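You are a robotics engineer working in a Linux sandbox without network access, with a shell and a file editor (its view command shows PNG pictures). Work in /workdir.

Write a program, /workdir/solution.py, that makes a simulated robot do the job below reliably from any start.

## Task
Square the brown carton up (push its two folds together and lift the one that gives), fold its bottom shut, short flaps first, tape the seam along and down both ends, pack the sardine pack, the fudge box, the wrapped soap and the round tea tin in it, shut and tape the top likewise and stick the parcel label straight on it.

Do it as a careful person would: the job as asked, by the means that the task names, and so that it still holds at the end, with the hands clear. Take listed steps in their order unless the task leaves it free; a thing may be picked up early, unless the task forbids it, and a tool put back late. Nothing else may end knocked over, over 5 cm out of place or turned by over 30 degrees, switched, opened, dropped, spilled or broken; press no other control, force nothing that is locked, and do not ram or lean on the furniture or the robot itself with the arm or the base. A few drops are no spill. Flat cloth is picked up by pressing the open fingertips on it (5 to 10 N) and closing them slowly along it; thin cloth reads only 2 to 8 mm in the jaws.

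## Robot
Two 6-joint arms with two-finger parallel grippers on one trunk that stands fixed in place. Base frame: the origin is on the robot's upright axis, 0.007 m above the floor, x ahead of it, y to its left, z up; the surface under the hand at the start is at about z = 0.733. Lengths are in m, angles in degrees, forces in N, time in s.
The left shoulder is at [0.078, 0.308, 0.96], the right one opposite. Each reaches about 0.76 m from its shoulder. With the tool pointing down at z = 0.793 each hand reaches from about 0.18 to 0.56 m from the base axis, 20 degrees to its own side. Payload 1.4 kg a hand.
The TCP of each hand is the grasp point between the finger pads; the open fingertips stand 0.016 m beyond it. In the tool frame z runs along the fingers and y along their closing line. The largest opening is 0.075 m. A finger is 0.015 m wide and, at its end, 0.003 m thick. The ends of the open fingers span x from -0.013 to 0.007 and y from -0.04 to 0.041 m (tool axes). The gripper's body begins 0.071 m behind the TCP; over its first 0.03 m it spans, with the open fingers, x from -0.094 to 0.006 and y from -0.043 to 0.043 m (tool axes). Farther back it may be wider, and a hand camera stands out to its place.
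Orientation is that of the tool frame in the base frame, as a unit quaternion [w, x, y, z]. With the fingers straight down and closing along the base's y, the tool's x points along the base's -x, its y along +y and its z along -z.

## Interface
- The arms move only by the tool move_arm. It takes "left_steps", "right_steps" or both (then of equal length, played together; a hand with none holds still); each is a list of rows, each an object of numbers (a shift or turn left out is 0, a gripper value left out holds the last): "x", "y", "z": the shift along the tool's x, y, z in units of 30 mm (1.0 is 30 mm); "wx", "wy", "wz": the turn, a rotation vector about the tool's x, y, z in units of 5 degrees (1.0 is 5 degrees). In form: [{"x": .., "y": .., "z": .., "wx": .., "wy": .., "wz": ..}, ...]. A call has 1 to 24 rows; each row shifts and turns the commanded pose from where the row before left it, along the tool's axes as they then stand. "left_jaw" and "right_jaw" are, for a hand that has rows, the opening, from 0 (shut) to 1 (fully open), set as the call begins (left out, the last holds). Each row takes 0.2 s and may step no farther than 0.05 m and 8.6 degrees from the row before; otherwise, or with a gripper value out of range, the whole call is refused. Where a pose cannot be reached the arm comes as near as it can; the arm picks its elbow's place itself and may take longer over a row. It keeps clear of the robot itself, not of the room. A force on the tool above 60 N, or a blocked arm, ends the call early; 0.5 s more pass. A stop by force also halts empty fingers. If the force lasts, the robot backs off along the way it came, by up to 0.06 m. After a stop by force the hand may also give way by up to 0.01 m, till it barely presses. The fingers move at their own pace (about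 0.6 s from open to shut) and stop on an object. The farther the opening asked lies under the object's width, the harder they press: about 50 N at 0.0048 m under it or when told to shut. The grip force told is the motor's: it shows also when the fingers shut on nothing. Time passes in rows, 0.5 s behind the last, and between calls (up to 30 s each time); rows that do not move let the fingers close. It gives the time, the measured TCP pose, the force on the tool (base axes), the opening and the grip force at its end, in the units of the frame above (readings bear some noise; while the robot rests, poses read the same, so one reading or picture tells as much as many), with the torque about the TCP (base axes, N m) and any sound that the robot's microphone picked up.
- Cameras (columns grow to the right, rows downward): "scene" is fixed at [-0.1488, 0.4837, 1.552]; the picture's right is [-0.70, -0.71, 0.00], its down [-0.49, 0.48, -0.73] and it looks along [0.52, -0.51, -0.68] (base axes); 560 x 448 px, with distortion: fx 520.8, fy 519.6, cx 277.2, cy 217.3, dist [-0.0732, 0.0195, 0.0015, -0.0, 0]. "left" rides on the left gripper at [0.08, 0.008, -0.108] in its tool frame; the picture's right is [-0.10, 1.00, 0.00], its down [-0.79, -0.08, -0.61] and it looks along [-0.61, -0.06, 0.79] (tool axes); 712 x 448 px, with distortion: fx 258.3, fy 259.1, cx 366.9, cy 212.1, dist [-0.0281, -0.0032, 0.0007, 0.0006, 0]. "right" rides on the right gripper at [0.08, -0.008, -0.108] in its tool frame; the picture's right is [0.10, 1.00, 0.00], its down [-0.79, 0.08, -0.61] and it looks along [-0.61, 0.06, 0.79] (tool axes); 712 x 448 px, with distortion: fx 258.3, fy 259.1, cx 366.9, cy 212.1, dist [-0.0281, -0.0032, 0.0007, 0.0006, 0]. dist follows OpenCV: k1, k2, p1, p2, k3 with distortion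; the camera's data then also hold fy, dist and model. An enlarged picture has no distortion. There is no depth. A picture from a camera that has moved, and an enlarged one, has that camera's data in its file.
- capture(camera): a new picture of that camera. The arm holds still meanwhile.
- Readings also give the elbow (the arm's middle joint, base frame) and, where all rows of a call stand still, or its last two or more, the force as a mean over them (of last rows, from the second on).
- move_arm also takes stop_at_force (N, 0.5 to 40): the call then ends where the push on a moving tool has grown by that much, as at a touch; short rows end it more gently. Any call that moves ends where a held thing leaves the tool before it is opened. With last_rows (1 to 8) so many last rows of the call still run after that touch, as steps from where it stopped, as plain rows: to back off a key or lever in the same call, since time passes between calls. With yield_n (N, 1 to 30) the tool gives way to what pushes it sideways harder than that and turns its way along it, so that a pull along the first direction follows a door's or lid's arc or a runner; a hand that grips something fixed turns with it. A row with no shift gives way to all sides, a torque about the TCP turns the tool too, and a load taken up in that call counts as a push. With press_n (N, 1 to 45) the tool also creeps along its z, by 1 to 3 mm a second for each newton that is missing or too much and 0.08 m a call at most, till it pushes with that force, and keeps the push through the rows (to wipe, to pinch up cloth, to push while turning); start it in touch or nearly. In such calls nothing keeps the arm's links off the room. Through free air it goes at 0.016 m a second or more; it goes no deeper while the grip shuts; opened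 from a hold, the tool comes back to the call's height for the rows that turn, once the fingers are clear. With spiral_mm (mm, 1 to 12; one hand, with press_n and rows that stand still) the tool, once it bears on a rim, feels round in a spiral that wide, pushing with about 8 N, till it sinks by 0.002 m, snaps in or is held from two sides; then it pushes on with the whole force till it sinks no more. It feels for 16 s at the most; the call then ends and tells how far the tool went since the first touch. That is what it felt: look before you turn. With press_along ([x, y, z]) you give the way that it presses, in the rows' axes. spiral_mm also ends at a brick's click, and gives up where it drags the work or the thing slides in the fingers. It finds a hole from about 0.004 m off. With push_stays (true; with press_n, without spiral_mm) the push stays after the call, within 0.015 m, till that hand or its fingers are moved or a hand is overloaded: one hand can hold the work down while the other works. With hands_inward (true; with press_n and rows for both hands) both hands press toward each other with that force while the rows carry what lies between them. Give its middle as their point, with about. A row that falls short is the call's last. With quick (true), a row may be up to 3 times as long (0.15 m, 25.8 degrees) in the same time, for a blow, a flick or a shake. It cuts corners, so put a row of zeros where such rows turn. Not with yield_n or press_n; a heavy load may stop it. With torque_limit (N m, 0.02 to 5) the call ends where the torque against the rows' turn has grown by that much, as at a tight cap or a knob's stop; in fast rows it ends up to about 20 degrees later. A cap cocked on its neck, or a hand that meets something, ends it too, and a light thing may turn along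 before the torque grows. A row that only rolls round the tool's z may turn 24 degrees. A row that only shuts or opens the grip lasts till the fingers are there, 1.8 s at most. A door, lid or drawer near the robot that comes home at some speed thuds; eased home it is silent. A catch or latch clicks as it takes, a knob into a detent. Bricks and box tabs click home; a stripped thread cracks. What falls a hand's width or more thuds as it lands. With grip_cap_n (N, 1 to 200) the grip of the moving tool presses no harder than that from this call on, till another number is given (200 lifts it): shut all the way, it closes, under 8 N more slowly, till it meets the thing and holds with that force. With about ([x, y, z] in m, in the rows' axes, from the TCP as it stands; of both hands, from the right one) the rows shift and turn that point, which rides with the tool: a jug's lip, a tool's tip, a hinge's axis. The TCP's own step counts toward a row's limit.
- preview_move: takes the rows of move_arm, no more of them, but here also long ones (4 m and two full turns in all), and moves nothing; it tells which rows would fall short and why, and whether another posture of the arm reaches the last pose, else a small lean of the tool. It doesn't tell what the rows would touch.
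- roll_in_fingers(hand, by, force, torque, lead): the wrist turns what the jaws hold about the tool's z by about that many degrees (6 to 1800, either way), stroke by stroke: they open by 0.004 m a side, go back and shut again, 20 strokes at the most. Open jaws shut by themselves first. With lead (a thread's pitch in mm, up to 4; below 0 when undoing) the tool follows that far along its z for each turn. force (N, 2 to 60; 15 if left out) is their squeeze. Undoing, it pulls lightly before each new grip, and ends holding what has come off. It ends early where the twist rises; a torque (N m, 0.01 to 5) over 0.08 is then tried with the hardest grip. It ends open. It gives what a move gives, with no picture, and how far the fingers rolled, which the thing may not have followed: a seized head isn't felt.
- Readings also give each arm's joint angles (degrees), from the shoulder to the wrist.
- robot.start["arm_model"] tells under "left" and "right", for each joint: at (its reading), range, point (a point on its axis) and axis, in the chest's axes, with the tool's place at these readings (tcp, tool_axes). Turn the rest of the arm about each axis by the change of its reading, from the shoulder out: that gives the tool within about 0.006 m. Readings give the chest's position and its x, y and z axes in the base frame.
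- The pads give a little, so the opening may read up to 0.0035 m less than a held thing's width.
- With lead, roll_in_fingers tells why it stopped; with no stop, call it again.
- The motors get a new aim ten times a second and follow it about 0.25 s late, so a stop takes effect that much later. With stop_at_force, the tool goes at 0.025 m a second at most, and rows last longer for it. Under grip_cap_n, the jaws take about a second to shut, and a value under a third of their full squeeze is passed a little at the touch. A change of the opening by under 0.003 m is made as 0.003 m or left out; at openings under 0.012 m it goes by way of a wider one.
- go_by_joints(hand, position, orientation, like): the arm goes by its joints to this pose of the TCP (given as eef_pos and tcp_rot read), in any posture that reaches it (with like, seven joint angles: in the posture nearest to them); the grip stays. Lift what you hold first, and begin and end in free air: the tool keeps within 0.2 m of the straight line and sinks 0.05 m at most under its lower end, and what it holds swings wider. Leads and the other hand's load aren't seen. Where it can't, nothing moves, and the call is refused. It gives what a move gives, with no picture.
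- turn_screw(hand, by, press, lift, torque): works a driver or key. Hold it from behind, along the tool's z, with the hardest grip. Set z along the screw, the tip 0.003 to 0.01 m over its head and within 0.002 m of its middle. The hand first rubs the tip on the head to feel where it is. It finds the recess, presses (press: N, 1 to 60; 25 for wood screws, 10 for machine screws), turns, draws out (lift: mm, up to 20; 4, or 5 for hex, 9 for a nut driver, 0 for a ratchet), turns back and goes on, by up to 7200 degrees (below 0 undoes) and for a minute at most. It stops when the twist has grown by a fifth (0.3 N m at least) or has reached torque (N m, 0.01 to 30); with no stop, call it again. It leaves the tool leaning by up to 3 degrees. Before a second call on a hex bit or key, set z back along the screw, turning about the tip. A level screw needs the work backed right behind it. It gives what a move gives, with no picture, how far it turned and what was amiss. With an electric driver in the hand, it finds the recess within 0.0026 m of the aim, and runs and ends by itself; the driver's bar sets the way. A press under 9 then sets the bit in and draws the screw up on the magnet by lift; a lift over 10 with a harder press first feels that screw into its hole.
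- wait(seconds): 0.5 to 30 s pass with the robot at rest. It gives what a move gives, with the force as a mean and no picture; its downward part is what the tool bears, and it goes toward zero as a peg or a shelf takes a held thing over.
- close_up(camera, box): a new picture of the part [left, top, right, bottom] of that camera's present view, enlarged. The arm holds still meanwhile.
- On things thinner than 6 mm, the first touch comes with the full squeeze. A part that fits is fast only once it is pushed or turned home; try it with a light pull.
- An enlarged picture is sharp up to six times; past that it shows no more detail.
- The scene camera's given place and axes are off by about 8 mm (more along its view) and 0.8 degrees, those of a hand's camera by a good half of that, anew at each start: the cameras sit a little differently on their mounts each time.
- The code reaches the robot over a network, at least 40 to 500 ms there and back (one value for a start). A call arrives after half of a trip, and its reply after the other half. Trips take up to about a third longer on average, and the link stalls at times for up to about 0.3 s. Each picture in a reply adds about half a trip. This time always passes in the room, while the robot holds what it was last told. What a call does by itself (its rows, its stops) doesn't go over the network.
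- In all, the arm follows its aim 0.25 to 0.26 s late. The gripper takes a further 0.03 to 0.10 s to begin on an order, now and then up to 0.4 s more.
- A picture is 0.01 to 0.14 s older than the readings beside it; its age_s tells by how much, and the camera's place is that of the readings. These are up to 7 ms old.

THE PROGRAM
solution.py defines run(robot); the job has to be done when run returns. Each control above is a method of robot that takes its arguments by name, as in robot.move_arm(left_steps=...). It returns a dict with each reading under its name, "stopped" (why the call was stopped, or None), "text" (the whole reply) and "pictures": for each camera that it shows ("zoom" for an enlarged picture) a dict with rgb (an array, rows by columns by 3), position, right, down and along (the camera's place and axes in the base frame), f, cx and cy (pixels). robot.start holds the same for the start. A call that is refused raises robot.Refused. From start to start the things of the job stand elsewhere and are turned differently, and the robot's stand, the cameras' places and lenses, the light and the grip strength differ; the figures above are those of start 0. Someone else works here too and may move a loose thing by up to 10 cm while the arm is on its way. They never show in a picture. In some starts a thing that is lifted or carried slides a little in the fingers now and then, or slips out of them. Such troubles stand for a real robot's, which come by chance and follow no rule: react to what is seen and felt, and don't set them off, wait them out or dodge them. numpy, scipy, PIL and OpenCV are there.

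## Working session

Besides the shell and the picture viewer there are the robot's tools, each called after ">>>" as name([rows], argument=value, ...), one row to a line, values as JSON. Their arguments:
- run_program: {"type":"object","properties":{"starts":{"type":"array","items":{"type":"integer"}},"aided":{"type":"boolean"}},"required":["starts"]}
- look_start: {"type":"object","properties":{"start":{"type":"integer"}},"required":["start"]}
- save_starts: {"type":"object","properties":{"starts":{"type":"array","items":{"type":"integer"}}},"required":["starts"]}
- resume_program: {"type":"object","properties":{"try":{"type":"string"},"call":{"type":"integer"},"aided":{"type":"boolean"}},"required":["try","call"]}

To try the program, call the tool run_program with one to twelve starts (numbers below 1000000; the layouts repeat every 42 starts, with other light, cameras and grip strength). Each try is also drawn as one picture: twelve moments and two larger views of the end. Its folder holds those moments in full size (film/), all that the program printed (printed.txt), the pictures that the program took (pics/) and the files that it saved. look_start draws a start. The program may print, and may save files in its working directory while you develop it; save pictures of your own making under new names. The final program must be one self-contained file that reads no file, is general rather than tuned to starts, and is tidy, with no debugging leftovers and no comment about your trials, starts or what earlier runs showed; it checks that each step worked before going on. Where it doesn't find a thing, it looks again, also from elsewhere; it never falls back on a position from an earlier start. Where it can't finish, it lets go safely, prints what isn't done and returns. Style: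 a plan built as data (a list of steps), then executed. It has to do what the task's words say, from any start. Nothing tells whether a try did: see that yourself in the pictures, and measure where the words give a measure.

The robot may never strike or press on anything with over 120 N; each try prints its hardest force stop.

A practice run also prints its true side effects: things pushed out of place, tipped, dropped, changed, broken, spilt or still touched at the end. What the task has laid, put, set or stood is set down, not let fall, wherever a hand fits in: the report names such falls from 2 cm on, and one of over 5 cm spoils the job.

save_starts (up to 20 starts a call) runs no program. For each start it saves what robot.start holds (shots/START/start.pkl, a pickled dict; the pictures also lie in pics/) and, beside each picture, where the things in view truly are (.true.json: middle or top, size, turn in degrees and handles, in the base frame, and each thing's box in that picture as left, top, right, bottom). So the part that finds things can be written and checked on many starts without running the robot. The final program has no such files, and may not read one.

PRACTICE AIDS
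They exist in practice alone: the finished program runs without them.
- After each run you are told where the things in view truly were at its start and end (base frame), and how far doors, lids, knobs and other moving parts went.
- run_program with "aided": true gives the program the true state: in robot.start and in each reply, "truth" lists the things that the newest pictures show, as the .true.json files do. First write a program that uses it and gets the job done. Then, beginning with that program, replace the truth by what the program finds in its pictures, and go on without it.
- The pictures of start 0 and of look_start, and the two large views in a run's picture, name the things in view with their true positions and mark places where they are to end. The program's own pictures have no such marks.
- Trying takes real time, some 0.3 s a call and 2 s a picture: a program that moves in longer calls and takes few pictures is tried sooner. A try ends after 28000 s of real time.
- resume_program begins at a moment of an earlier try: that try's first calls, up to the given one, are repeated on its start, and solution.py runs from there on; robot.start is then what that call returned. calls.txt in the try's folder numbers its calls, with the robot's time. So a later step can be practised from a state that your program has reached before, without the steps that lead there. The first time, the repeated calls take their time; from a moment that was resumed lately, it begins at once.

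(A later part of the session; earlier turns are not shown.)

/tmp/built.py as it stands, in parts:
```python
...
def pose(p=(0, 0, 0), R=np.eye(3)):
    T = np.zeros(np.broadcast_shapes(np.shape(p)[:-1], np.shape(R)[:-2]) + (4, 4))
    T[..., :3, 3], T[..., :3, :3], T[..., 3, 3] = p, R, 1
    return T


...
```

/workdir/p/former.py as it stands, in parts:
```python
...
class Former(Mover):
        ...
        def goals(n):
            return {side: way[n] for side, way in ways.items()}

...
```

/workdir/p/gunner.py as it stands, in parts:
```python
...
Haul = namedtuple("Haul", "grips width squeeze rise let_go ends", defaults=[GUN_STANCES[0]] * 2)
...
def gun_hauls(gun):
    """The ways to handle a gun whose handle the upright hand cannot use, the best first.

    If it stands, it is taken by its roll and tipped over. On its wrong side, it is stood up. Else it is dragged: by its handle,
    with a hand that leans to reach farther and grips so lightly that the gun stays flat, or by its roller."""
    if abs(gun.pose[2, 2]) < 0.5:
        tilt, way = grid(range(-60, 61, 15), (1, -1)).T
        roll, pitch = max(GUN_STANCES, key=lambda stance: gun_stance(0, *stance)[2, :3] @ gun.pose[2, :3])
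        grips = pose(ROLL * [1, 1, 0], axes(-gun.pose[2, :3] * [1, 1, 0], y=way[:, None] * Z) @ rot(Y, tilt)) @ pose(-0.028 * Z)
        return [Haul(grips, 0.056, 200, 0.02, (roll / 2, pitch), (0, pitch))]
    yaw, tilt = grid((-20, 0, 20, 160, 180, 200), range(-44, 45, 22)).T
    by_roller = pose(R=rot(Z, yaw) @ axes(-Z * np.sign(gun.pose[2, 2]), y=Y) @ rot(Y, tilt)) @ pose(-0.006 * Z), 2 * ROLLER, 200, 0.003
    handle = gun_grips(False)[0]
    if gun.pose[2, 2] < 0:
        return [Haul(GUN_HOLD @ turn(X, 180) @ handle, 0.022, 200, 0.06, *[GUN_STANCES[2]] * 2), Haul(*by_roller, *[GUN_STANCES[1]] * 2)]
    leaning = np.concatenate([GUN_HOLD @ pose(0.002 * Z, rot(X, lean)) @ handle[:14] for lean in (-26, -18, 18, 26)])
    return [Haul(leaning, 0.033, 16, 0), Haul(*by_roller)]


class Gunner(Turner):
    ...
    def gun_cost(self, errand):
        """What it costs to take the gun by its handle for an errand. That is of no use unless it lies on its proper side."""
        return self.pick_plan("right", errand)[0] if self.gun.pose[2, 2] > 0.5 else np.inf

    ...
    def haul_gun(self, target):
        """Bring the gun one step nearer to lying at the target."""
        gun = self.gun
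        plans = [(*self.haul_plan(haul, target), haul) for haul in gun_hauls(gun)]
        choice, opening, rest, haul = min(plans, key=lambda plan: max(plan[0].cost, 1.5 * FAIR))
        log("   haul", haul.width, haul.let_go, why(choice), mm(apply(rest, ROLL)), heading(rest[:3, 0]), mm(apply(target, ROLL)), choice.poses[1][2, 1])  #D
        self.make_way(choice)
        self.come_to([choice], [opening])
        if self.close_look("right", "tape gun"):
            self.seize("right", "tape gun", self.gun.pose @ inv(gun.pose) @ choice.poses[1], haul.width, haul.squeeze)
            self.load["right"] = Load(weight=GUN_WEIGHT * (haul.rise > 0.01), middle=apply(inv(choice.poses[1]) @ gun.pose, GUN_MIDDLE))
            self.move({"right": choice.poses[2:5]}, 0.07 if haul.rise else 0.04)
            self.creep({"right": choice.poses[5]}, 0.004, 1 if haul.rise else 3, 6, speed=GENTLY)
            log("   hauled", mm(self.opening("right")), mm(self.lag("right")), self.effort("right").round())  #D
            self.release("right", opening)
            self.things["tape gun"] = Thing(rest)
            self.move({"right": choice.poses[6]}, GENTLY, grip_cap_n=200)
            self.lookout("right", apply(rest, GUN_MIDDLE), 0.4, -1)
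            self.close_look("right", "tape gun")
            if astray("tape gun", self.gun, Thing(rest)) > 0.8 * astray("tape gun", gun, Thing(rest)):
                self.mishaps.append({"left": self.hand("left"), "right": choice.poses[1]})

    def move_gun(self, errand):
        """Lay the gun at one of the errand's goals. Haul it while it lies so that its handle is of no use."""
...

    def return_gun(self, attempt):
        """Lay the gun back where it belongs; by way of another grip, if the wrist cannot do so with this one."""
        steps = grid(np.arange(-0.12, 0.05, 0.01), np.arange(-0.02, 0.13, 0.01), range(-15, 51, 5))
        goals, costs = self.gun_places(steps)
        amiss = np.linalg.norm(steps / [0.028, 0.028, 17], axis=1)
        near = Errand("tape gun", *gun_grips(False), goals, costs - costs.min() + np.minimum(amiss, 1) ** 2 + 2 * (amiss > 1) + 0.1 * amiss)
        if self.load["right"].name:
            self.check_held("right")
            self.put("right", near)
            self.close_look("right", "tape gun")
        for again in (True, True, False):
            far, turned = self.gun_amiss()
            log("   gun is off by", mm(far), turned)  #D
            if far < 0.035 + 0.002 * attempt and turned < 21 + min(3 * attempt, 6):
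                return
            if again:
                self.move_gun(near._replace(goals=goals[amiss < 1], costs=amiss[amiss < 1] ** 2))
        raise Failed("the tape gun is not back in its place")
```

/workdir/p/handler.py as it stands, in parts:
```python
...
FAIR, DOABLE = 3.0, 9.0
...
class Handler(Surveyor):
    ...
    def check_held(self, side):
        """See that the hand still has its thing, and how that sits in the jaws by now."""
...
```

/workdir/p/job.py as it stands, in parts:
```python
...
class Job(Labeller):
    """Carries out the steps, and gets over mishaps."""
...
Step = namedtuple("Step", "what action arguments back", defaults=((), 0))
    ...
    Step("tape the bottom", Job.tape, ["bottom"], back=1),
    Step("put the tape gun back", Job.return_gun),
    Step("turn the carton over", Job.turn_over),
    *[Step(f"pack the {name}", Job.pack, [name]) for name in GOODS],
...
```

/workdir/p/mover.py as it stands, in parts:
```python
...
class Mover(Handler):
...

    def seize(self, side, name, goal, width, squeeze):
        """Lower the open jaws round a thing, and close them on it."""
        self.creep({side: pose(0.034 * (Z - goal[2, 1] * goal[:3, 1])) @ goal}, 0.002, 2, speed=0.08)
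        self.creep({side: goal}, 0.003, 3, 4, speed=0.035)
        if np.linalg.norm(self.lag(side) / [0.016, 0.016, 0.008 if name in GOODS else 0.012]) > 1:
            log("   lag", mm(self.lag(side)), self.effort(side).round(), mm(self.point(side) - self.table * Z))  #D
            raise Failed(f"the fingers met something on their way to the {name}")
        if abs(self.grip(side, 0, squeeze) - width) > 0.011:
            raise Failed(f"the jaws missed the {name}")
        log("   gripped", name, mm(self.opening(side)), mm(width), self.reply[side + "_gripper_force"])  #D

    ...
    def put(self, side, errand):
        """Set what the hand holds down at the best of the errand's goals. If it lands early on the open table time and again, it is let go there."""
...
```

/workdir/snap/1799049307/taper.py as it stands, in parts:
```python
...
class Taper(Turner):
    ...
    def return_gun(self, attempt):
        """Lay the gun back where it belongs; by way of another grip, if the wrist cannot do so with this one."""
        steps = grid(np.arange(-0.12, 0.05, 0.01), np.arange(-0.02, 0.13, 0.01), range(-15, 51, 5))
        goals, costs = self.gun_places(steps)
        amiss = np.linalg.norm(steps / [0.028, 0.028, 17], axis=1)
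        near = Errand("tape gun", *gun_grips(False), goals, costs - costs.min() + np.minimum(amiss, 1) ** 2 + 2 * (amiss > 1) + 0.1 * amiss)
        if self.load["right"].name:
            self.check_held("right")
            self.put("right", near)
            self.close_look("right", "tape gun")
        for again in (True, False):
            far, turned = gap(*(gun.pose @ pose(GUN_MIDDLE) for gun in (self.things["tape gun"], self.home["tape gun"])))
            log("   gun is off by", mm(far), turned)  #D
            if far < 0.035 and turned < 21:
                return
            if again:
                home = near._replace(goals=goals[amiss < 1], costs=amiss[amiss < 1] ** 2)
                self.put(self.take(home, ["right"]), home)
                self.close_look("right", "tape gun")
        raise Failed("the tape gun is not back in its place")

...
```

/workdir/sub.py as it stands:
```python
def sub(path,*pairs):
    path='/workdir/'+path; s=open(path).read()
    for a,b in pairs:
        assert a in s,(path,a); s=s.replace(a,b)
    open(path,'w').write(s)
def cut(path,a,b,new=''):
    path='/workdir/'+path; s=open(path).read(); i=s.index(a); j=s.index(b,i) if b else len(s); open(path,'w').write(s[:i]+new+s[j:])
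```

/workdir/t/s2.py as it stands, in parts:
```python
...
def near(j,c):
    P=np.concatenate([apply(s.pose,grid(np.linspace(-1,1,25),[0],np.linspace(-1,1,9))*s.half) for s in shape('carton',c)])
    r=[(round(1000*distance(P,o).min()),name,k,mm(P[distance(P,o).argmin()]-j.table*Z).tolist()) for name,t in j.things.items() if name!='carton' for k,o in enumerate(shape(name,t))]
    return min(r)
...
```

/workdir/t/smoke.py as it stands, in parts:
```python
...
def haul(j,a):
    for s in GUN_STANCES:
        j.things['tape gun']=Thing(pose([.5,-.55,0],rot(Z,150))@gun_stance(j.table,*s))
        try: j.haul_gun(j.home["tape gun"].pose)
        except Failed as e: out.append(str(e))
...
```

```bash
cd /workdir; cat p/planner.py; grep -n "HANDLE\|GUN_" p/models.py
```

```text
from rig import *

# ---------------------------------------------------------------- planning moves

# One moment of a move: a pose for each candidate, the jaws' opening, the solids to keep off,
# those that the fingertips may touch, balls that cover what is held, and the other arm's joints.
Stage = namedtuple("Stage", "poses opening solids touched held other", defaults=((), np.zeros((0, 4)), None))
Choice = namedtuple("Choice", "cost side poses index")

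# A hand's tips, the corners of its body and its camera.
HAND_ENDS = np.vstack([[*TIP, 0], hand_parts(0)[2], hand_parts(0)[4][-1]])


def tool_turns():
    """An even spread of tool orientations, from level to straight down."""
    n = np.arange(160) + 0.5
    z = 0.05 - 1.05 * n / len(n)
    ways = np.c_[np.sqrt(1 - z * z) * np.cos(2.39996 * n), np.sqrt(1 - z * z) * np.sin(2.39996 * n), z]
    return (axes(ways, X)[:, None] @ rot(Z, np.arange(0, 360, 20))).reshape(-1, 3, 3)


ANY_TURN = tool_turns()


def tip_at(point, R):
    """Tool poses that put the fingertips at the point."""
    return pose(point - R @ TIP, R)


def balls_round(solids, frame):
    """Balls that roughly cover solids, in the given frame."""
    balls = []
    for solid in moved(inv(frame), solids):
        r = max(min(solid.half), 0.008)
        inside = np.maximum(np.array(solid.half) - r, 0) * (1 if solid.sides == 4 else 0.8)
        centres = grid(*[np.linspace(-h, h, int(2 * h / (r + 0.025)) + 2) if h > 0.005 else [0] for h in inside])
        balls.append(np.c_[apply(solid.pose, centres), np.full(len(centres), r)])
    return np.concatenate(balls)


def viewpoints(side, target, distances, elevations):
    """Tool poses whose camera sees the target just beyond the fingertips."""
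    far, around, down, roll = grid(distances, range(0, 360, 15), elevations, range(0, 360, 20)).T
    looking = rot(Z, around) @ rot(Y, down + 90)
    return pose(target - far[:, None] * looking[:, :, 2], looking @ rot(Z, roll) @ rot(X, -18)) @ inv(MOUNT[side])


def stacked(stages):
    return np.array(np.broadcast_arrays(*[np.reshape(stage.poses, (-1, 4, 4)) for stage in stages]))


def cheapest(choices):
    return min(choices, key=lambda choice: choice[0])


class Planner(Rig):
    """Knows where the things are, and finds postures and ways that keep off them."""

    def __init__(self, robot):
        super().__init__(robot)
        self.table, self.things, self.mishaps = 0.74, {}, []

    def solids(self, *but):
        """The things' solids. The room under the label's free end counts as one, so that no way leads through the label."""
        things = {name: thing for name, thing in self.things.items() if name not in but}
        shelter = [Solid(things["feeder"].pose @ pose(-0.037 * Z), (*LABEL[:2], 0.036))] if "feeder" in things else []
        return [solid for name, thing in things.items() for solid in shape(name, thing)] + shelter

    def cramp(self, side, Q, stage, room=None):
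        """How much each ball of the arm lacks of its clearance at each joint vector: 0 for nothing, 1 at a touch.

        The robot keeps clear of itself by its readings, so there has to be room by those, too."""
        hand = np.vstack(hand_parts(stage.opening) + [stage.held])
        (centres, radii), as_read = self.arms[side].balls(Q, hand), AS_READ[side].balls(Q - self.arms[side].offsets, hand)[0]
        behind = np.ones(len(radii))
        behind[:len(hand)] = np.r_[TIP[2] - hand[:len(hand) - len(stage.held), 2], np.full(len(stage.held), 0.009)]
        want = np.clip(0.3 * behind, 0.004, 0.022) if room is None else np.full(len(radii), room)
        firm = (behind > 0.01) | (room is not None)
        lack = np.maximum(1 - (centres[..., 2] - radii - self.table - 1.5 * (room or 0)) / want, 0) * firm
        lack = np.maximum(lack, 1.2 - (off_trunk(as_read, radii) - 0.4 * (room or 0) - self.wariness) / 0.024)
        flat = centres.reshape(-1, len(radii), 3)
        middles = flat.mean(0)
        sweep = np.linalg.norm(flat - middles, axis=2).max(0) + radii + want
        for solids, counted in ((stage.solids, True), (stage.touched, firm)):
            for solid in solids:
                near = np.flatnonzero((distance(middles, solid) < sweep) & counted)
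                if len(near):
                    lack[..., near] = np.maximum(lack[..., near], 1 - (distance(centres[..., near, :], solid) - radii[near]) / want[near])
        big = np.flatnonzero((radii > 0.0075) | (behind < 0.005))
        own = big[big < len(hand)]
        upper = carry(self.arms[side].frames(Q)[1], np.outer([0, 0.06, 0.12, 0.18], [0, 0, 1, 0]))
        for others, size in ((upper, 0.045), (SHOULDER[side] + POLE, 0.062)):
            apart = np.linalg.norm(centres[..., own, None, :] - others[..., None, :, :], axis=-1).min(-1) - radii[own] - size
            lack[..., own] = np.maximum(lack[..., own], 1.5 - (apart - self.wariness) / 0.03)
        if stage.other is not None:
            other = OTHER[side]
            theirs = np.vstack(hand_parts(self.opening(other)) + [self.load[other].balls])
            for mine, arm, q in ((centres, self.arms[other], stage.other), (as_read, AS_READ[other], stage.other - self.arms[other].offsets)):
                others, sizes = arm.balls(q, theirs)
                mine, others = mine[..., big, :], np.vstack([others, SHOULDER[other] + POLE])
                reach, sizes = (r + 0.008 * (r > 0.033) for r in (radii[big], np.r_[sizes, [0.056] * len(POLE)]))
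                apart = np.sqrt(np.maximum((mine ** 2).sum(-1)[..., None] + (others ** 2).sum(-1) - 2 * mine @ others.T, 0))
                lack[..., big] = np.maximum(lack[..., big], 1 - ((apart - sizes).min(-1) - reach - self.wariness) / (0.03 + min(room or 0, 0.03)))
        return lack

    def rate(self, side, stages, prefer=0.0, stay=0.01, slack=np.inf):
        """What each candidate costs in reach and clearance; those that cannot come within slack of the best get no cost."""
        Q, margin = self.arms[side].inverse(stacked(stages))
        margin = np.minimum(margin, 84 - np.degrees(np.abs(Q[..., 4]))).min(0)
        cost = prefer + 2 * np.maximum(0, 1 - margin / 20) ** 2 + (12 - margin) * (margin < 2) + stay * ((Q[0] - self.aim[side]) ** 2).sum(-1)
        cost = cost + 10 * (np.abs(np.diff(Q, axis=0)) > 2.2).any((0, 2))
        order, total = np.argsort(cost), np.full(len(cost), np.inf)
        for first in range(0, min(len(order), 1500), 150):
            batch = order[first:first + 150]
            if first and cost[batch[0]] > min(total.min() + slack, cost.min() + 10):
                break
            lack = np.array([self.cramp(side, q[batch], stage).max(-1) for q, stage in zip(Q, stages)])
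            total[batch] = cost[batch] + 4 * lack.max(0) ** 2
            if total[batch].min() == total.min():  #D
                n = total[batch].argmin()  #D
                self.why = (side, round(total.min(), 2), "margin", round(margin[batch[n]]), "lack", lack[:, n].round(1), "q", np.degrees(Q[0, batch[n]]).round())  #D
        return total

    def choose(self, side, stages, prefer=0.0, stay=0.01):
        """The candidate that is best within reach and clear of things at all stages; rather not one that passes where the step has gone wrong before."""
        poses = stacked(stages)
        shunned = sum((np.exp(-(((poses - hands[side]) / [0.5, 0.5, 0.5, 0.04]) ** 2).sum((2, 3)).min(0)) for hands in self.mishaps), np.zeros(poses.shape[1]))
        total = self.rate(side, stages, prefer + shunned, stay, -0.2)
        n = total.argmin()
        WHYS[total[n] - shunned[n]] = self.why  #D
        return Choice(total[n] - shunned[n], side, poses[:, n], n)

    def route(self, side, goal, stage):
        """Joint vectors, a row apart, along a smooth way to the goal that keeps off everything. A heavy load is kept low."""
        start, chance = self.aim[side], np.random.default_rng(int(10 * self.reply["time"]))

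        def ways(bows, count):
            u = (0.5 - 0.5 * np.cos(np.linspace(0, math.pi, count)))[:, None]
            return start + u * (goal - start) + np.hstack([9 * u * (1 - u) ** 3, 16 * (u - u * u) ** 2, 9 * u ** 3 * (1 - u)]) @ bows

        ends = self.cramp(side, np.array([start, goal]), stage, 0.03)
        ends = np.maximum(ends, np.minimum(0.3, ends.max(1, keepdims=True)))
        places = self.arms[side].forward(np.array([start, goal]))[:, :3, 3]

        def costs(bows):
            Q = ways(bows, 26)[:, 1:-1]
            passed = self.arms[side].forward(Q)[..., None, :3, 3] - places
            away, lofty = np.linalg.norm(passed, axis=-1), np.maximum(passed[..., 2].min(-1) - 0.06, 0).max(-1) * (self.load[side].weight > 2)
            lack = np.maximum(self.cramp(side, Q, stage, 0.03) - (ends * np.clip(1.1 - away[..., None] / 0.15, 0, 1)).max(-2), 0).max(-1)
            low = np.minimum(np.maximum(self.arms[side].limits()[0] + 0.1, [-3, -1.3, -1.2, -3, -1.3, -3]), np.minimum(start, goal))
            high = np.maximum(np.minimum(self.arms[side].limits()[1] - 0.1, [3, 3, 3, 3, 1.3, 3]), np.maximum(start, goal))
            beyond = np.maximum(0, np.maximum(low - Q, Q - high)).sum((1, 2))
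            beyond += 10 * np.maximum(0, min(0.06, outreach(start), outreach(goal)) - outreach(Q)).sum(1)
            length = np.linalg.norm(np.diff(Q, axis=1) * [1, 1, 1, 0.5, 0.5, 0.3], axis=2).sum(1)
            return 5 * (lack ** 2).sum(1) + 20 * beyond + 3 * lofty, length, lack.max(1)

        raised = np.array([[0, -0.3, 0, 0.3, 0, 0], [0, 0, -0.3, 0.3, 0, 0], [0, -0.3, -0.1, 0, 0, 0], [0, -0.3, 0.15, 0, 0, 0]])
        bows = np.concatenate([np.zeros((1, 3, 6))] + [raised[:, None] * np.array(shares)[:, None] * size for size in (0.4, 1, 1.8)
                                                       for shares in ((1, 0, 0), (0, 0, 1), (0.8, 0, 0.8))])
        for width in (0.3, 0.2, 0.4, 0.15, 0.3, 0.1, 0.15, 0.07, 0.05, 0.03):
            harm, length, worst = costs(bows)
            order = np.argsort(harm + length)
            best = bows[order[0]]
            if harm[order[0]] < 0.1:
                break
            noise = chance.normal(size=(50, 3, 6)) * width * chance.uniform(0.1, 1, (50, 3, 1))
            bows = np.concatenate([bows[order[:5]], bows[order[np.arange(50) % 5]] * chance.uniform(0.8, 1.1, (50, 1, 1)) + noise])
        if harm[order[0]] > 0.3:  #D
            log("   route", side, "harm", harm[order[0]], "worst", worst[order[0]], "ends", ends, "length", length[order[0]])  #D
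        if worst[order[0]] > 0.9:
            raise Failed(f"the {side} arm has no free way")
        Q = ways(best, 100)
        far, turned = gap(self.arms[side].forward(Q[:-1]), self.arms[side].forward(Q[1:]))
        rows = np.r_[0, np.cumsum(np.max([far / 0.04, turned / 7, np.abs(np.diff(Q, axis=0)).max(1) / 0.17], 0))]
        at = np.linspace(0, rows[-1], int(rows[-1]) + 2)[1:]
        return np.transpose([np.interp(np.r_[at[:-1], rows[-1] - min(0.3, 0.3 * rows[-1]), rows[-1]], rows, column) for column in Q.T])

    def go(self, side, goal, opening=None, but=()):
        """Take a hand through free air to a pose."""
        widest = max(self.opening(side), opening or 0)
        stage = Stage(goal, widest, self.solids(*but), (), self.load[side].balls, self.joints(OTHER[side]))
        self.bias[side] = np.zeros(6)
        self.play({side: self.route(side, self.arms[side].inverse(goal)[0], stage)}, jaws=None if opening is None else {side: opening})
        if not self.load[side].weight:
            self.learn_friction(side)

    def drawn_back(self, side, start, up):
        """A pose this much higher that the hand can go straight to. It may swing outwards to ease the wrist. A flap that it holds down is no hindrance."""
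        x, y, swing = grid(*[(-0.06, -0.03, 0, 0.03, 0.06)] * 2, (0, 0.15, 0.3)).T
        turns = expm(np.outer(swing, unit(np.cross(start[:3, 3] - SHOULDER[side], Z))))
        goals, balls = tip_at(apply(start, TIP) + np.c_[x, y, 0 * x + up], turns @ start[:3, :3]), np.vstack(hand_parts(self.opening(side))[:2])
        solids = [solid for solid in self.solids() if abs(solid.pose[2, 1]) < 0.6 or (distance(carry(start, balls), solid) - balls[:, 3]).min() > 0.006]
        stages = [Stage(blend(start, goals, share), self.opening(side), (), solids, self.load[side].balls, self.joints(OTHER[side])) for share in (0.3, 0.6, 1)]
        return self.choose(side, stages, 8 * np.hypot(x, y) + 4 * swing).poses[-1]

    def nearness(self, side, Q, points):
        """How near the arm comes to the points, at one joint vector or many."""
        return KDTree(points).query(self.arms[side].balls(Q, HAND_ENDS)[0])[0].min(-1)

    def lookout(self, side, target, far=0.42, aside=0.3, keep_off=None):
        """Take a hand out of the other's way, and away from any points given, to where its camera sees the target."""
        poses = viewpoints(side, target, far * np.array([0.7, 0.85, 1, 1.15, 1.3]), (35, 45, 55, 65, 75))
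        eyes = (poses @ MOUNT[side])[:, :3, 3] - target
        prefer = (30 * (np.linalg.norm(eyes, axis=1) - far) ** 2 + 4 * (unit(eyes)[:, 2] - 0.75) ** 2
                  + 60 * np.maximum(0, aside - SIGN[side] * (poses[:, 1, 3] - target[1])) ** 2
                  + 200 * np.maximum(0, self.table + 0.24 - poses[:, 2, 3]) ** 2 + 200 * np.maximum(0, 0.15 - poses[:, 0, 3]) ** 2
                  + (np.maximum(0, 0.05 - off_trunk(carry(poses, HAND_ENDS), 0.016).min(1)) / 0.02) ** 2)
        Q, margin = self.arms[side].inverse(poses)
        fair = margin > min(0, margin.max() - 5)
        poses, prefer = poses[fair], prefer[fair]
        parts = self.arms[side].balls(Q[fair], hand_parts(0)[3])[0] - target
        prefer += np.maximum(0, 1 - np.linalg.norm(np.cross(parts, unit(self.scene["position"] - target)), axis=2) / 0.2).mean(1) * 3
        if keep_off is not None:
            prefer += (np.maximum(0, 0.2 - self.nearness(side, Q[fair], keep_off)) / 0.04) ** 2
        stage = Stage(poses, OPEN, self.solids(), (), self.load[side].balls, self.joints(OTHER[side]))
        self.go(side, self.choose(side, [stage], prefer, 0.03).poses[0])
21:ROLL, HANDLE, GUN_MIDDLE, ROLLER = np.array([-0.1073, 0.0578, 0.002]), np.array([-0.23, 0.031, 0]), np.array([-0.115, 0.045, 0]), 0.013
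23:GUN_STANCES = (0, 0), (180, 0), (-90, 25), (-90, -22), (90, 6)
71:                     Solid(pose(HANDLE), (0.0635, 0.011, 0.014), "blue"), Solid(pose([-0.022, 0.008, 0]), (0.035, 0.018, 0.027))],
92:        return [Thing(gun_stance(table, *stance)) for stance in GUN_STANCES]
```

```bash
cd /workdir; cp -r p snap/p_135; cat > e1.py <<'E'
from sub import *
sub('p/gunner.py',
 ("""    return [Haul(leaning, 0.033, 16, 0), Haul(*by_roller)]""", """    return [Haul(leaning @ pose(-0.009 * Z), 0.031, 16, 0), Haul(*by_roller)]"""),
 ("""@ choice.poses[1], haul.width, haul.squeeze)""", """@ choice.poses[1], haul.width, haul.squeeze, 1.5)"""),
 ('''    def return_gun(self, attempt):
        """Lay the gun back where it belongs; by way of another grip, if the wrist cannot do so with this one."""''',
  '''    def return_gun(self, attempt, needed=False):
        """Lay the gun back where it belongs; by way of another grip, if the wrist cannot do so with this one.

        While it is still needed, it is not hauled out of the upright hand's reach."""'''),
 ("""        if self.load["right"].name:
            self.check_held("right")
            self.put("right", near)""", """        home = near._replace(goals=goals[amiss < 1], costs=amiss[amiss < 1] ** 2)
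        if self.load["right"].name:
            self.check_held("right")
            self.put("right", near)"""),
 ("""            if again:
                self.move_gun(near._replace(goals=goals[amiss < 1], costs=amiss[amiss < 1] ** 2))""",
  """            if needed and far < 0.15 and 2 * FAIR <= self.gun_cost(home) < np.inf:
                return
            if again:
                self.move_gun(home)"""))
sub('p/mover.py',
 ('''    def seize(self, side, name, goal, width, squeeze):''', '''    def seize(self, side, name, goal, width, squeeze, leeway=1.0):'''),
 ("""0.008 if name in GOODS else 0.012]) > 1:""", """0.008 if name in GOODS else 0.012]) > leeway:"""))
sub('p/job.py',
 ("""    Step("put the tape gun back", Job.return_gun),
    Step("turn the carton over\"""", """    Step("put the tape gun down", Job.return_gun, [True]),
    Step("turn the carton over\""""))
E
PYTHONPATH=. python3 e1.py; diff -r snap/p_135 p -x __pycache__ | head -60; grep -n "FAILED" runs/135_start269/log.txt runs/135_start258/log.txt runs/135_start267/log.txt | cut -c1-200; (cd t; OPENBLAS_NUM_THREADS=1 timeout 500 python3 smoke.py > /tmp/smoke.txt 2>&1 &)
```

```text
diff -r -x __pycache__ snap/p_135/gunner.py p/gunner.py
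32c32
<     return [Haul(leaning, 0.033, 16, 0), Haul(*by_roller)]
---
>     return [Haul(leaning @ pose(-0.009 * Z), 0.031, 16, 0), Haul(*by_roller)]
87c87
<             self.seize("right", "tape gun", self.gun.pose @ inv(gun.pose) @ choice.poses[1], haul.width, haul.squeeze)
---
>             self.seize("right", "tape gun", self.gun.pose @ inv(gun.pose) @ choice.poses[1], haul.width, haul.squeeze, 1.5)
141,142c141,144
<     def return_gun(self, attempt):
<         """Lay the gun back where it belongs; by way of another grip, if the wrist cannot do so with this one."""
---
>     def return_gun(self, attempt, needed=False):
>         """Lay the gun back where it belongs; by way of another grip, if the wrist cannot do so with this one.
> 
>         While it is still needed, it is not hauled out of the upright hand's reach."""
146a149
>         home = near._replace(goals=goals[amiss < 1], costs=amiss[amiss < 1] ** 2)
155a159,160
>             if needed and far < 0.15 and 2 * FAIR <= self.gun_cost(home) < np.inf:
>                 return
157c162
<                 self.move_gun(near._replace(goals=goals[amiss < 1], costs=amiss[amiss < 1] ** 2))
---
>                 self.move_gun(home)
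diff -r -x __pycache__ snap/p_135/job.py p/job.py
113c113
<     Step("put the tape gun back", Job.return_gun),
---
>     Step("put the tape gun down", Job.return_gun, [True]),
diff -r -x __pycache__ snap/p_135/mover.py p/mover.py
96c96
<     def seize(self, side, name, goal, width, squeeze):
---
>     def seize(self, side, name, goal, width, squeeze, leeway=1.0):
100c100
<         if np.linalg.norm(self.lag(side) / [0.016, 0.016, 0.008 if name in GOODS else 0.012]) > 1:
---
>         if np.linalg.norm(self.lag(side) / [0.016, 0.016, 0.008 if name in GOODS else 0.012]) > leeway:
runs/135_start269/log.txt:245:696 FAILED pack the fudge box did not get down to its place (pack:94 put:155)
runs/135_start269/log.txt:311:866 FAILED pack the tea tin did not get down to its place (pack:94 put:155)
runs/135_start269/log.txt:331:923 FAILED pack the right hand lacks reach or room (pack:90 come_to:188)
runs/135_start269/log.txt:354:991 FAILED pack the right hand lacks reach or room (pack:94 put:143 come_to:188)
runs/135_start269/log.txt:374:1048 FAILED pack the right hand lacks reach or room (pack:90 come_to:188)
runs/135_start258/log.txt:500:1323 FAILED return_gun the tape gun did not get down to its place (return_gun:157 move_gun:110 put:155)
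runs/135_start267/log.txt:133:444 FAILED tape the right hand lacks reach or room (tape:118 take_gun:139 take:117 come_to:188)
runs/135_start267/log.txt:152:504 FAILED tape stopped in row 7 (right hand): the held thing left the tool; the commanded pose is now the measured one (tape:118 take_gun:139 take:127 move:182 play:159)
```

```bash
cd /workdir; cat p/packer.py; n=$(grep -n FAILED runs/135_start269/log.txt | head -1 | cut -d: -f1); sed -n "$((n-14)),$((n+75))p" runs/135_start269/log.txt | grep -v "seen carton\|at failure" | cut -c1-200
```

```text
from taper import *

# ---------------------------------------------------------------- packing

# How high the floor inside the carton lies. Where the goods go, in their order: how far towards an end, and how far away from the robot.
FLOOR, BERTHS = 0.0075, ((0.057, 0.044), (0.057, 0.046), (0.052, -0.016), (0.022, -0.016))

# The tint that the card gives to the light in there.
LIGHT_INSIDE = np.float32([0.08, 0.13])


class Packer(Taper):
    """Lays the goods side by side in the carton."""

    def watch_packed(self, free=SIDES):
        """Look at the carton. What is packed has gone with it."""
        carton = self.watch(free=free)
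        self.things.update({name: thing._replace(pose=carton.pose @ thing.pose) for name, thing in self.packed.items()})
        return carton

    def look_inside(self, name):
        """Look down into the carton: note where the packed goods lie by now, and the named one if it shows there."""
        floor = ground(self.carton.pose, self.table + FLOOR)
        poses = viewpoints("right", floor[:3, 3], (0.36, 0.4), (80, 88))
        self.go("right", self.choose("right", [Stage(poses, OPEN, self.solids(), other=self.joints("left"))], stay=0.3).poses[0], OPEN)
        views, area = self.look(["right"]), np.repeat(floor[:2, 3], 2) + [-0.12, 0.12, -0.12, 0.12]
        views[0].tones[..., :2] -= LIGHT_INSIDE
        for good in {*self.packed, name}:
            ways = [way._replace(form=self.things[good].form) for way in stances(good, self.table + FLOOR)]
            seen = search(good, views, ways, area, shape("carton", self.carton), lift=0.003, form=[0.02])
            peek("seen", self, good, views, seen)  #D
            if seen.score > SEEN and (np.abs(apply(inv(floor), seen.thing.pose[:3, 3])[:2]) < [LENGTH / 2, WIDTH / 2]).all():
                self.note_packed(good, seen.thing)

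    def note_packed(self, name, thing):
        self.things[name], self.packed[name] = thing, thing._replace(pose=inv(self.carton.pose) @ thing.pose)

    def packing(self, name, half):
        """The errand of laying a good with these half sizes at the next berth, or else where there is room, or else on another good."""
        along, across = BERTHS[len(self.packed)]
        floor = ground(self.carton.pose, self.table + FLOOR) @ turn(Z, 180 * (self.carton.pose[0, 1] < 0))
        others = moved(inv(floor), [shape(other, self.things[other])[0] for other in self.packed])
        spots = grid(np.linspace(-0.063, 0.063, 19), (-0.023, -0.017, -0.011, 0.01, 0.028, 0.039, 0.045), [0])
        spots = np.vstack([spots] + [other.pose[:3, 3] * [1, 1, 2] for other in others])
        costs = np.minimum(((np.abs(spots[:, 0]) - along) / 0.016) ** 2 + ((spots[:, 1] - across) / 0.007) ** 2, 2.5) + 2 * (spots[:, 2] > 0)
        rim = corners([Solid(pose(0.01 * Z), half * [1, 1, 0], None, GOODS[name][2])])
        reach = spots[:, None] + np.vstack([rim, rim * [0.5, 1, 1] * (half[0] > 0.03), rim * [1, 0, 1], grid([0], (-1, 0, 1), [1]) * [0, half[1] + 0.004, 0.01]])
        for other in others:
            costs += (spots[:, 2] == 0) * 4 * np.maximum(0, 1 - distance(reach, other).min(1) / 0.007) ** 2
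        lean = 8 + 270 * spots[:, 1]
        goals = floor @ pose(spots + np.outer(half[2] + half[1] * np.radians(lean), Z), rot(X, lean))[costs < costs.min() + 2]
        fence = [Solid(plate.pose @ pose(0.03 * Y), plate.half + 0.03 * Y) for hinge, plate in carton_plates(self.carton).items() if "bottom" not in hinge]
        fence += [other._replace(half=other.half - 0.011) for other in moved(floor, others)]
        return Errand(name, *grips_on(half), np.r_[goals, goals @ turn(Z, 180)], np.tile(costs[costs < costs.min() + 2] - costs.min(), 2), HEIGHT + FLAP + 0.025, fence)

    def bring_near(self, name):
        """Set a good where the right hand can take it. If other goods fill that part of the table, one of them is moved first."""
        thing = self.things[name]
        offers = [(costs[0] + 6 * (other != name), spots[0], other) for other in GOODS if other not in self.packed
                  for spots, costs in [self.free_spots(name, thing, (), 5, other)]]
        spot, other = cheapest(offers)[1:]
        log("   offers", [(o[2], o[0]) for o in offers])  #D
        if other != name:
            self.shift_aside(other, [Solid(spot, level_frames(name, thing)[1])])
        self.shift_aside(name, handy=5)

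    def pack(self, attempt, name):
        """Lay a good in the carton. One that is out of the right hand's reach is first brought nearer."""
        self.watch_packed()
        self.spread(WALLS, "top", 10 if attempt else 16)
        if attempt:
            self.look_inside(name)
        if name in self.packed:
            return self.forget_packed()
        self.review()
        if attempt:
            self.things[name] = self.hunt(name)
        for most in (FAIR, FAIR + 1, np.inf):
            errand = self.packing(name, level_frames(name, self.things[name])[1])
            cost = self.pick_plan("right", errand)[0]
            log("   pack", name, cost)  #D
            if cost <= most:
                break
            self.bring_near(name)
        self.take(errand, ["right"])
        half = level_frames(name, self.load["right"].thing._replace(pose=self.load["right"].grip @ self.load["right"].thing.pose))[1]
        for _ in range(3):
            carton, choice = self.carton, self.put_plan("right", self.packing(name, half))
            self.make_way(choice)
            self.come_to([choice], [None])
            self.check_held("right")
            if gap(self.watch_packed(free=()).pose, carton.pose)[0] < 0.01:
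                break
        self.put("right", self.packing(name, half))
        self.note_packed(name, self.things[name])
        self.look_inside(name)
        self.forget_packed()

    def forget_packed(self):
        self.things = {name: thing for name, thing in self.things.items() if name not in self.packed}
657   seen sardine pack 0.74/0.74 85 [476 -222 21] 121 ERR [3 -4 3] 0.3 [-0.01]
657 STEP 14 pack | sim 1039 wall 1388 cpu 137
666    pack fudge box 0.442
666    pick fudge box ((r 0.4))
670   seen fudge box 0.91/0.91 116 [301 5 17] -133 ERR [-3 0 2] 0.6 [-0.04]
676    gripped fudge box 51 50 10.9
677    lifted 51 11.1
680    held fudge box 0.82 91 [-3 1 0] [0 3 0] (ERR [-1 2 1])
685    held fudge box 0.932 55 [-2 0 -3] [-0 -3 0] (ERR [-0 -1 2])
688    put fudge box ((r 1.6)) [419 -124 784]
693      down 178 [1 -1 1] [-0 0 -0]
695      down 146 [-12 -10 -21] [1 1 -7]
696 FAILED pack the fudge box did not get down to its place (pack:94 put:155)
716    held fudge box 0.881 71 [1 0 -0] [0 -8 -0] (ERR [0 -3 1])
716    put fudge box ((r 0.1)) [300 -375 768]
720      down 16 [-3 2 2] [-0 1 2]
721      down 0 [1 -0 0] [1 -0 -6]
731   seen sardine pack 0.68/0.68 77 [478 -211 21] 119 ERR [3 1 3] 0.4 [-0.01]
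731   seen fudge box 0.26/0.42 39 [271 -335 25] 133 ERR [-32 41 10] -1.9 [-0.05]
737   seen fudge box 0.90/0.90 186 [301 -377 18] 135 ERR [-2 -1 2] -0.1 [-0.04]
737   seen fudge box 0.90/0.90 186 [301 -377 18] 135 ERR [-2 -1 2] -0.1 [-0.04]
737    pack fudge box 0.0252
737    pick fudge box ((r 0))
742   seen fudge box 0.92/0.92 114 [301 -377 18] 135 ERR [-2 -1 2] -0.4 [-0.03]
745    gripped fudge box 51 50 10.3
746    lifted 51 10.5
749    held fudge box 0.905 56 [2 -0 -0] [0 -0 0] (ERR [1 -1 1])
756    held fudge box 0.929 90 [-1 0 1] [0 -0 0] (ERR [1 -0 1])
759    put fudge box ((r 1.4)) [409 -214 777]
763      down 178 [1 -2 -1] [0 0 -0]
764      down 146 [-1 1 -2] [0 1 -1]
765      down 113 [2 -2 -0] [-0 -0 0]
766      down 81 [0 2 -1] [0 1 -1]
767      down 48 [0 -2 -1] [0 0 -1]
768      down 16 [0 1 -1] [0 1 -0]
769      down 0 [-1 -3 -12] [1 1 -10]
775   seen sardine pack 0.72/0.72 85 [484 -213 21] 117 ERR [4 -3 2] -0.6 [-0.01]
775   seen fudge box 0.88/0.88 72 [414 -212 27] 119 ERR [2 -2 4] -0.4 [-0.01]
775 STEP 15 pack | sim 1203 wall 1598 cpu 165
784    pack wrapped soap 0.467
784    pick wrapped soap ((r 0.5))
791   seen wrapped soap 0.82/0.82 100 [298 238 14] 79 ERR [-2 5 3] 0.7 [-0.01]
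796    gripped wrapped soap 48 48 10.8
797    lifted 48 10.5
800    held wrapped soap 0.784 50 [-0 1 -1] [-0 -1 -0] (ERR [2 6 5])
806    held wrapped soap 0.866 49 [1 0 -3] [0 1 0] (ERR [-1 0 2])
809    put wrapped soap ((r 1.1)) [429 -114 779]
814      down 178 [2 0 5] [0 0 -0]
815      down 146 [2 0 6] [0 0 1]
816      down 113 [2 1 7] [0 0 1]
817      down 81 [3 1 7] [0 0 1]
819      down 48 [1 1 6] [0 1 -1]
821      down 16 [1 1 9] [1 1 -1]
822      down 0 [-2 -3 1] [2 1 -5]
828   seen sardine pack 0.68/0.68 77 [480 -206 21] 118 ERR [-0 5 2] 0.5 [-0.01]
828   seen wrapped soap 0.54/0.54 64 [438 -107 21] 117 ERR [-3 2 4] 0.3 [-0.01]
828   seen fudge box 0.85/0.85 82 [408 -213 26] 119 ERR [-2 1 3] 1 [-0.01]
828 STEP 16 pack | sim 1278 wall 1688 cpu 173
837    pack tea tin 0.0315
837    pick tea tin ((r 0))
842   seen tea tin 0.81/0.81 52 [384 91 20] 0 ERR [-2 3 2] 0 [-0.09]
845    gripped tea tin 49 47 11.7
846    lifted 49 12
849    held tea tin 0.711 39 [2 1 -4] [-0 -6 -0] (ERR [-2 2 4])
854    held tea tin 0.816 42 [-1 0 2] [0 -5 0] (ERR [-1 3 -2])
857    put tea tin ((right 7.7 margin 29 lack [0 0.9 1.2] q [28 18 -2 55 -28 -89])) [481 -207 808]
861      down 178 [-1 -0 5] [-1 1 1]
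862      down 146 [2 1 5] [-0 1 1]
863      down 113 [1 0 4] [-0 0 0]
865      down 81 [-18 -9 -21] [-3 -1 -1]
866 FAILED pack the tea tin did not get down to its place (pack:94 put:155)
887    held tea tin 0.887 26 [-1 0 -3] [0 -1 0] (ERR [-6 -2 -2])
887    put tea tin ((r 0)) [300 -375 767]
892      down 16 [-3 2 0] [0 1 -1]
893      down 0 [1 2 -1] [1 2 -4]
903   seen sardine pack 0.68/0.68 80 [481 -209 22] 119 ERR [1 1 3] 1.5 [0.01]
903   seen wrapped soap 0.63/0.63 72 [441 -107 21] 118 ERR [0 2 4] 0.6 [-0.01]
```

```bash
cd /workdir; sed -n "318,420p" runs/135_start269/log.txt | grep -v "at failure\|lifted\|gripped\|down 1[67]" | cut -c1-190; cat /tmp/smoke.txt | tail -40; for r in runs/13[345]_start*; do echo -n "$r: "; grep -h "put tea tin" $r/log.txt | awk '{printf "%s %s | ", $6, $NF}'; echo; done
```

```text
901   seen carton 0.84/0.84 489 [419 -192 50] yaw 117 roll 0 pitch 0 c 89 top [1 1 -3 -3] bot [90 90 90 90] ERR [-3 -0 -0] -0.5 [-1 -0 1 -3 -2 0 -0 0 -0]
903   seen sardine pack 0.68/0.68 80 [481 -209 22] 119 ERR [1 1 3] 1.5 [0.01]
903   seen wrapped soap 0.63/0.63 72 [441 -107 21] 118 ERR [0 2 4] 0.6 [-0.01]
903   seen tea tin 0.09/0.10 50 [350 -208 27] 0 ERR [49 162 9] -0 [-0.08]
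903   seen fudge box 0.82/0.82 82 [411 -213 26] 119 ERR [1 1 3] 0.7 [0]
909   seen tea tin 0.66/0.67 94 [300 -370 20] -1 ERR [-1 0 2] -0 [-0.07]
909   seen tea tin 0.66/0.67 94 [300 -370 20] -1 ERR [-1 0 2] -0 [-0.07]
909    pack tea tin 0.0136
909    pick tea tin ((r 0))
914   seen tea tin 0.83/0.83 44 [298 -373 19] -1 ERR [-3 -3 2] -0 [-0.08]
922    held tea tin 0.876 29 [-2 0 -2] [-0 -10 -0] (ERR [-3 -8 2])
923 FAILED pack the right hand lacks reach or room (pack:90 come_to:188)
937   seen carton 0.84/0.84 478 [420 -192 51] yaw 117 roll 0 pitch 0 c 89 top [0 1 -3 -3] bot [90 90 90 90] ERR [-2 0 0] -0.5 [-1 -1 1 -3 -2 0 -0 0 -0]
943    held tea tin 0.895 28 [-1 0 0] [0 -1 0] (ERR [-7 -2 -2])
943    put tea tin ((r 0)) [300 -375 767]
949      down 0 [-3 1 -2] [-0 0 -3]
957   seen carton 0.84/0.84 492 [420 -192 50] yaw 117 roll 0 pitch 0 c 89 top [0 1 -3 -3] bot [90 90 90 90] ERR [-2 0 -1] -0.4 [-1 -0 1 -3 -2 0 -0 0 -0]
959   seen sardine pack 0.71/0.71 80 [482 -209 21] 118 ERR [2 1 3] 1.3 [0.01]
959   seen wrapped soap 0.63/0.63 72 [442 -107 21] 117 ERR [1 2 4] -0.4 [-0.01]
959   seen tea tin 0.00/0.02 36 [499 -164 27] 0 ERR [202 204 9] 0 [-0.08]
959   seen fudge box 0.82/0.82 82 [411 -213 26] 119 ERR [1 1 3] 0.6 [0]
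965   seen tea tin 0.65/0.67 95 [295 -368 20] 1 ERR [-2 -0 2] 0 [-0.07]
965   seen tea tin 0.65/0.67 95 [295 -369 20] 1 ERR [-2 -1 2] 0 [-0.07]
965    pack tea tin 0.0267
965    pick tea tin ((r 0))
970   seen tea tin 0.85/0.85 44 [295 -371 20] 1 ERR [-2 -3 2] 0 [-0.08]
980    held tea tin 0.891 30 [3 0 -0] [-0 -6 -0] (ERR [2 -5 2])
988    held tea tin 0.805 44 [1 -0 2] [0 -2 -0] (ERR [-1 3 -0])
991   seen carton 0.82/0.82 449 [422 -191 48] yaw 117 roll 0 pitch 0 c 90 top [1 1 -1 -2] bot [90 90 90 90] ERR [-1 1 -1] -0.3 [-0 0 1 -1 -1 0 -0 0 -0]
991    put tea tin ((right 13.3 margin 8 lack [0 0.4 1.8] q [33 18 -8 80 -26 -84])) [413 -212 813]
991 FAILED pack the right hand lacks reach or room (pack:94 put:143 come_to:188)
1006   seen carton 0.84/0.84 479 [420 -193 51] yaw 117 roll 0 pitch 0 c 89 top [0 1 -3 -3] bot [90 90 90 90] ERR [-3 -0 1] -0.6 [-1 -0 1 -3 -2 0 -0 0 -0]
1012    held tea tin 0.855 13 [-1 0 -1] [0 1 0] (ERR [-6 -2 -0])
1012    put tea tin ((r 0)) [300 -375 767]
1018      down 0 [1 1 -2] [0 1 -4]
1026   seen carton 0.83/0.83 492 [419 -192 50] yaw 117 roll 0 pitch 0 c 89 top [1 1 -3 -3] bot [90 90 90 90] ERR [-3 0 -1] -0.5 [-1 -0 1 -3 -2 0 -0 0 -0]
1028   seen sardine pack 0.69/0.69 80 [481 -209 21] 117 ERR [1 1 2] 0.4 [0.01]
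1028   seen wrapped soap 0.61/0.61 72 [441 -107 21] 117 ERR [-0 2 4] -0.4 [-0.02]
1028   seen tea tin 0.00/0.04 46 [497 -235 27] 0 ERR [199 137 9] 0 [-0.08]
1028   seen fudge box 0.83/0.83 82 [410 -213 26] 119 ERR [0 1 3] 0.8 [0]
1034   seen tea tin 0.67/0.68 94 [297 -371 20] -1 ERR [-1 1 2] 0 [-0.07]
1034   seen tea tin 0.67/0.68 94 [297 -371 20] -1 ERR [-1 1 2] 0 [-0.07]
1034    pack tea tin 0.0263
1034    pick tea tin ((r 0))
1039   seen tea tin 0.85/0.85 43 [296 -374 19] -1 ERR [-2 -2 2] 0 [-0.08]
1047    held tea tin 0.885 29 [1 0 -2] [-0 -7 -0] (ERR [3 -6 1])
1048 FAILED pack the right hand lacks reach or room (pack:90 come_to:188)
1062   seen carton 0.84/0.84 480 [420 -192 51] yaw 117 roll 0 pitch 0 c 89 top [0 1 -3 -3] bot [90 90 90 90] ERR [-3 -0 1] -0.7 [-1 -0 1 -3 -2 0 -0 0 -0]
1068    held tea tin 0.898 12 [0 0 -0] [0 0 0] (ERR [-6 -2 -1])
1068    put tea tin ((r 0.1)) [300 -425 767]
1074      down 0 [-1 2 -0] [1 1 -4]
1082   seen carton 0.83/0.83 490 [419 -192 50] yaw 117 roll 0 pitch 0 c 89 top [1 1 -3 -3] bot [90 90 90 90] ERR [-3 -0 -0] -0.5 [-1 -0 1 -3 -2 0 -0 0 -0]
1084   seen sardine pack 0.70/0.70 80 [482 -209 21] 118 ERR [2 1 2] 0.7 [0.02]
1084   seen wrapped soap 0.63/0.63 72 [442 -107 21] 117 ERR [1 2 4] -0.5 [-0.02]
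1084   seen tea tin 0.00/0.04 47 [494 -236 27] 0 ERR [195 184 9] -0 [-0.08]
1084   seen fudge box 0.81/0.81 82 [411 -213 25] 119 ERR [1 1 3] 0.8 [0]
1090   seen tea tin 0.63/0.66 94 [298 -421 20] 0 ERR [-1 -1 2] -0 [-0.07]
1090   seen tea tin 0.63/0.66 94 [298 -422 20] 0 ERR [-1 -2 2] -0 [-0.07]
1090    pack tea tin 0.0524
1090    pick tea tin ((r 0.1))
1095   seen tea tin 0.80/0.80 65 [298 -421 20] -1 ERR [-1 -1 2] -0 [-0.08]
1105    held tea tin 0.671 43 [3 -0 -5] [0 3 -0] (ERR [-2 -2 4])
1112    held tea tin 0.67 35 [0 1 1] [-0 1 0] (ERR [0 -1 5])
1115   seen carton 0.83/0.83 452 [421 -191 49] yaw 117 roll 0 pitch 0 c 90 top [0 1 -1 -2] bot [90 90 90 90] ERR [-1 1 -1] -0.2 [-0 -0 1 -0 -1 0 -0 0 -0]
1115    put tea tin ((r 1.6)) [413 -212 814]
1120      down 146 [-1 0 2] [-0 0 1]
1121      down 113 [0 -0 2] [0 0 0]
1122      down 81 [-1 -1 3] [-0 0 1]
1123      down 48 [-0 1 3] [-0 1 1]
1125      down 0 [0 -2 -1] [1 -0 -3]
1131   seen sardine pack 0.69/0.69 80 [477 -209 21] 117 ERR [-3 1 2] 0.1 [0.01]
1131   seen wrapped soap 0.68/0.68 64 [437 -109 22] 116 ERR [-4 0 4] -0.7 [-0.01]
1131   seen tea tin 0.85/0.85 41 [409 -209 28] 1 ERR [-5 -2 -33] -0 [-0.05]
1131   seen fudge box 0.30/0.68 82 [406 -212 25] 118 ERR [-4 2 3] 0.2 [-0]
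1131 STEP 17 pack | sim 1724 wall 2214 cpu 257
1137   seen carton 0.81/0.81 468 [420 -191 49] yaw 117 roll 0 pitch 1 c 90 top [0 1 -1 -2] bot [90 90 90 90] ERR [-2 2 -1] -0.3 [-0 -0 1 -1 -1 0 -0 0 -0]
1137    shift -0.438 0 -0.438
1137 STEP 18 set_for_folding | sim 1724 wall 2222 cpu 261
1143   seen carton 0.81/0.81 468 [420 -191 49] yaw 117 roll 0 pitch 1 c 90 top [0 1 -2 -2] bot [90 90 90 90] ERR [-2 2 -1] -0.3 [-0 -0 1 -2 -1 0 -0 0 -0]
1143    bend (left top) 57 ((right 3.93 margin 24 lack [0 0 0 0.3 0.9 0 0] q [35 6 9 56 -1 7]))
1149   seen carton 0.84/0.84 490 [422 -191 50] yaw 118 roll 0 pitch 1 c 90 top [1 1 -1 -3] bot [90 90 90 90] ERR [-1 1 -0] -0.1 [-0 -0 1 -1 -2 0 -0 0 -0]
1152      bending [-5 1 -4] [-0 1 -1] 3
1156     ([-4 1 -3] [-1 1 -2]) TRUE [423 -192 50] yaw 118 roll 0 pitch 0 c 90 top [57 0 -0 -1] bot [90 90 90 90]
1164   seen carton 0.85/0.85 531 [420 -190 50] yaw 117 roll 0 pitch 1 c 90 top [32 1 -2 -2] bot [90 90 90 90] ERR [-2 1 -0] -0.3 [-0 1 1 -2 -1 0 -0 0 -0]
1164    bend (right top) 57 ((right 3.26 margin 12 lack [0 0 0 0 0.8 0 0] q [-3 30 -23 76 7 -30]))
1171   seen carton 0.82/0.82 555 [421 -190 50] yaw 118 roll 0 pitch 1 c 89 top [31 2 -1 -2] bot [90 90 90 90] ERR [-1 1 -0] -0.1 [-0 0 1 -1 -1 0 -0 0 -0]
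1174      bending [-4 -0 -2] [-1 1 3] 3
clear_fold ok; lay_handy ok; open_up: the left hand lacks reach or room; square ok; crease_short ok; set_for_folding ok; fold_short ok; fold_long ok; set_for_taping ok; tape: the tape did not stick all along; return_gun ok; turn_over ok; 
 pack CRASH ['pack:96', 'look_inside:27'] 'NoneType' object is not subscriptable
; take_label: the jaws shut on something thicker than the label; 
 lay_label CRASH ['lay_label:91', 'label_way:16'] 'NoneType' object has no attribute 'pose'
; 
 press_label CRASH ['press_label:124', 'refit:106', 'fit:167'] object of type 'NoneType' has no len()
; the jaws missed the tape gun; the jaws missed the tape gun; the jaws missed the tape gun; haul ok
runs/133_start212: 
runs/133_start213: 0)) 759] | 1.8)) 769] | 
runs/133_start217: 0)) 752] | 2.5)) 761] | 
runs/133_start219: 0)) 761] | 1.6)) 771] | 
runs/133_start220: 0)) 758] | 1.2)) 767] | 
runs/133_start221: 0.8)) 792] | 
runs/133_start223: 0)) 754] | 1.6)) 764] | 
runs/133_start226: 0)) 754] | 1.9)) 763] | 
runs/133_start230: 2.3)) 781] | 
runs/133_start232: 2.4)) 776] | 
runs/133_start234: 0)) 754] | 1.7)) 764] | 
runs/133_start241: 0)) 765] | 1.9)) 768] | 
runs/134_start214: 2.5)) 777] | 
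runs/134_start218: 1.2)) 771] | 0)) 771] | 0.2)) 771] | 0.3)) 771] | 0.4)) 771] | 0.5)) 771] | 0.6)) 771] | 
runs/134_start222: 1.6)) 767] | 
runs/134_start231: 0.5)) 752] | 2.51 761] | 
runs/134_start233: 0)) 760] | 1.9)) 769] | 
runs/134_start235: 0)) 756] | 1.7)) 765] | 
runs/134_start237: 2.2)) 777] | 
runs/134_start238: 2.84 775] | 
runs/134_start254: 0)) 760] | 1.4)) 768] | 0.1)) 759] | 2.3)) 768] | 
runs/134_start272: 2.5)) 772] | 
runs/134_start276: 0)) 756] | 
runs/134_start318: 0)) 757] | 1.5)) 767] | 
runs/135_start218: 1)) 771] | 1.9)) 780] | 
runs/135_start257: 0)) 762] | 2.51 771] | 
runs/135_start258: 0)) 766] | 1.5)) 775] | 
runs/135_start266: 2.53 773] | 
runs/135_start267: 0)) 759] | 4.39 767] | 
runs/135_start269: 7.7 808] | 0)) 767] | 0)) 767] | 13.3 813] | 0)) 767] | 0.1)) 767] | 1.6)) 814] | 
runs/135_start270: 0)) 767] | 2.64 776] | 
runs/135_start271: 1.6)) 772] | 
runs/135_start277: 0.1)) 754] | 1.5)) 763] | 
runs/135_start278: 0)) 757] | 2.63 765] | 
runs/135_start281: 0)) 759] | 3.12 769] | 
runs/135_start360: 0.1)) 757] | 1.6)) 767] | 
```

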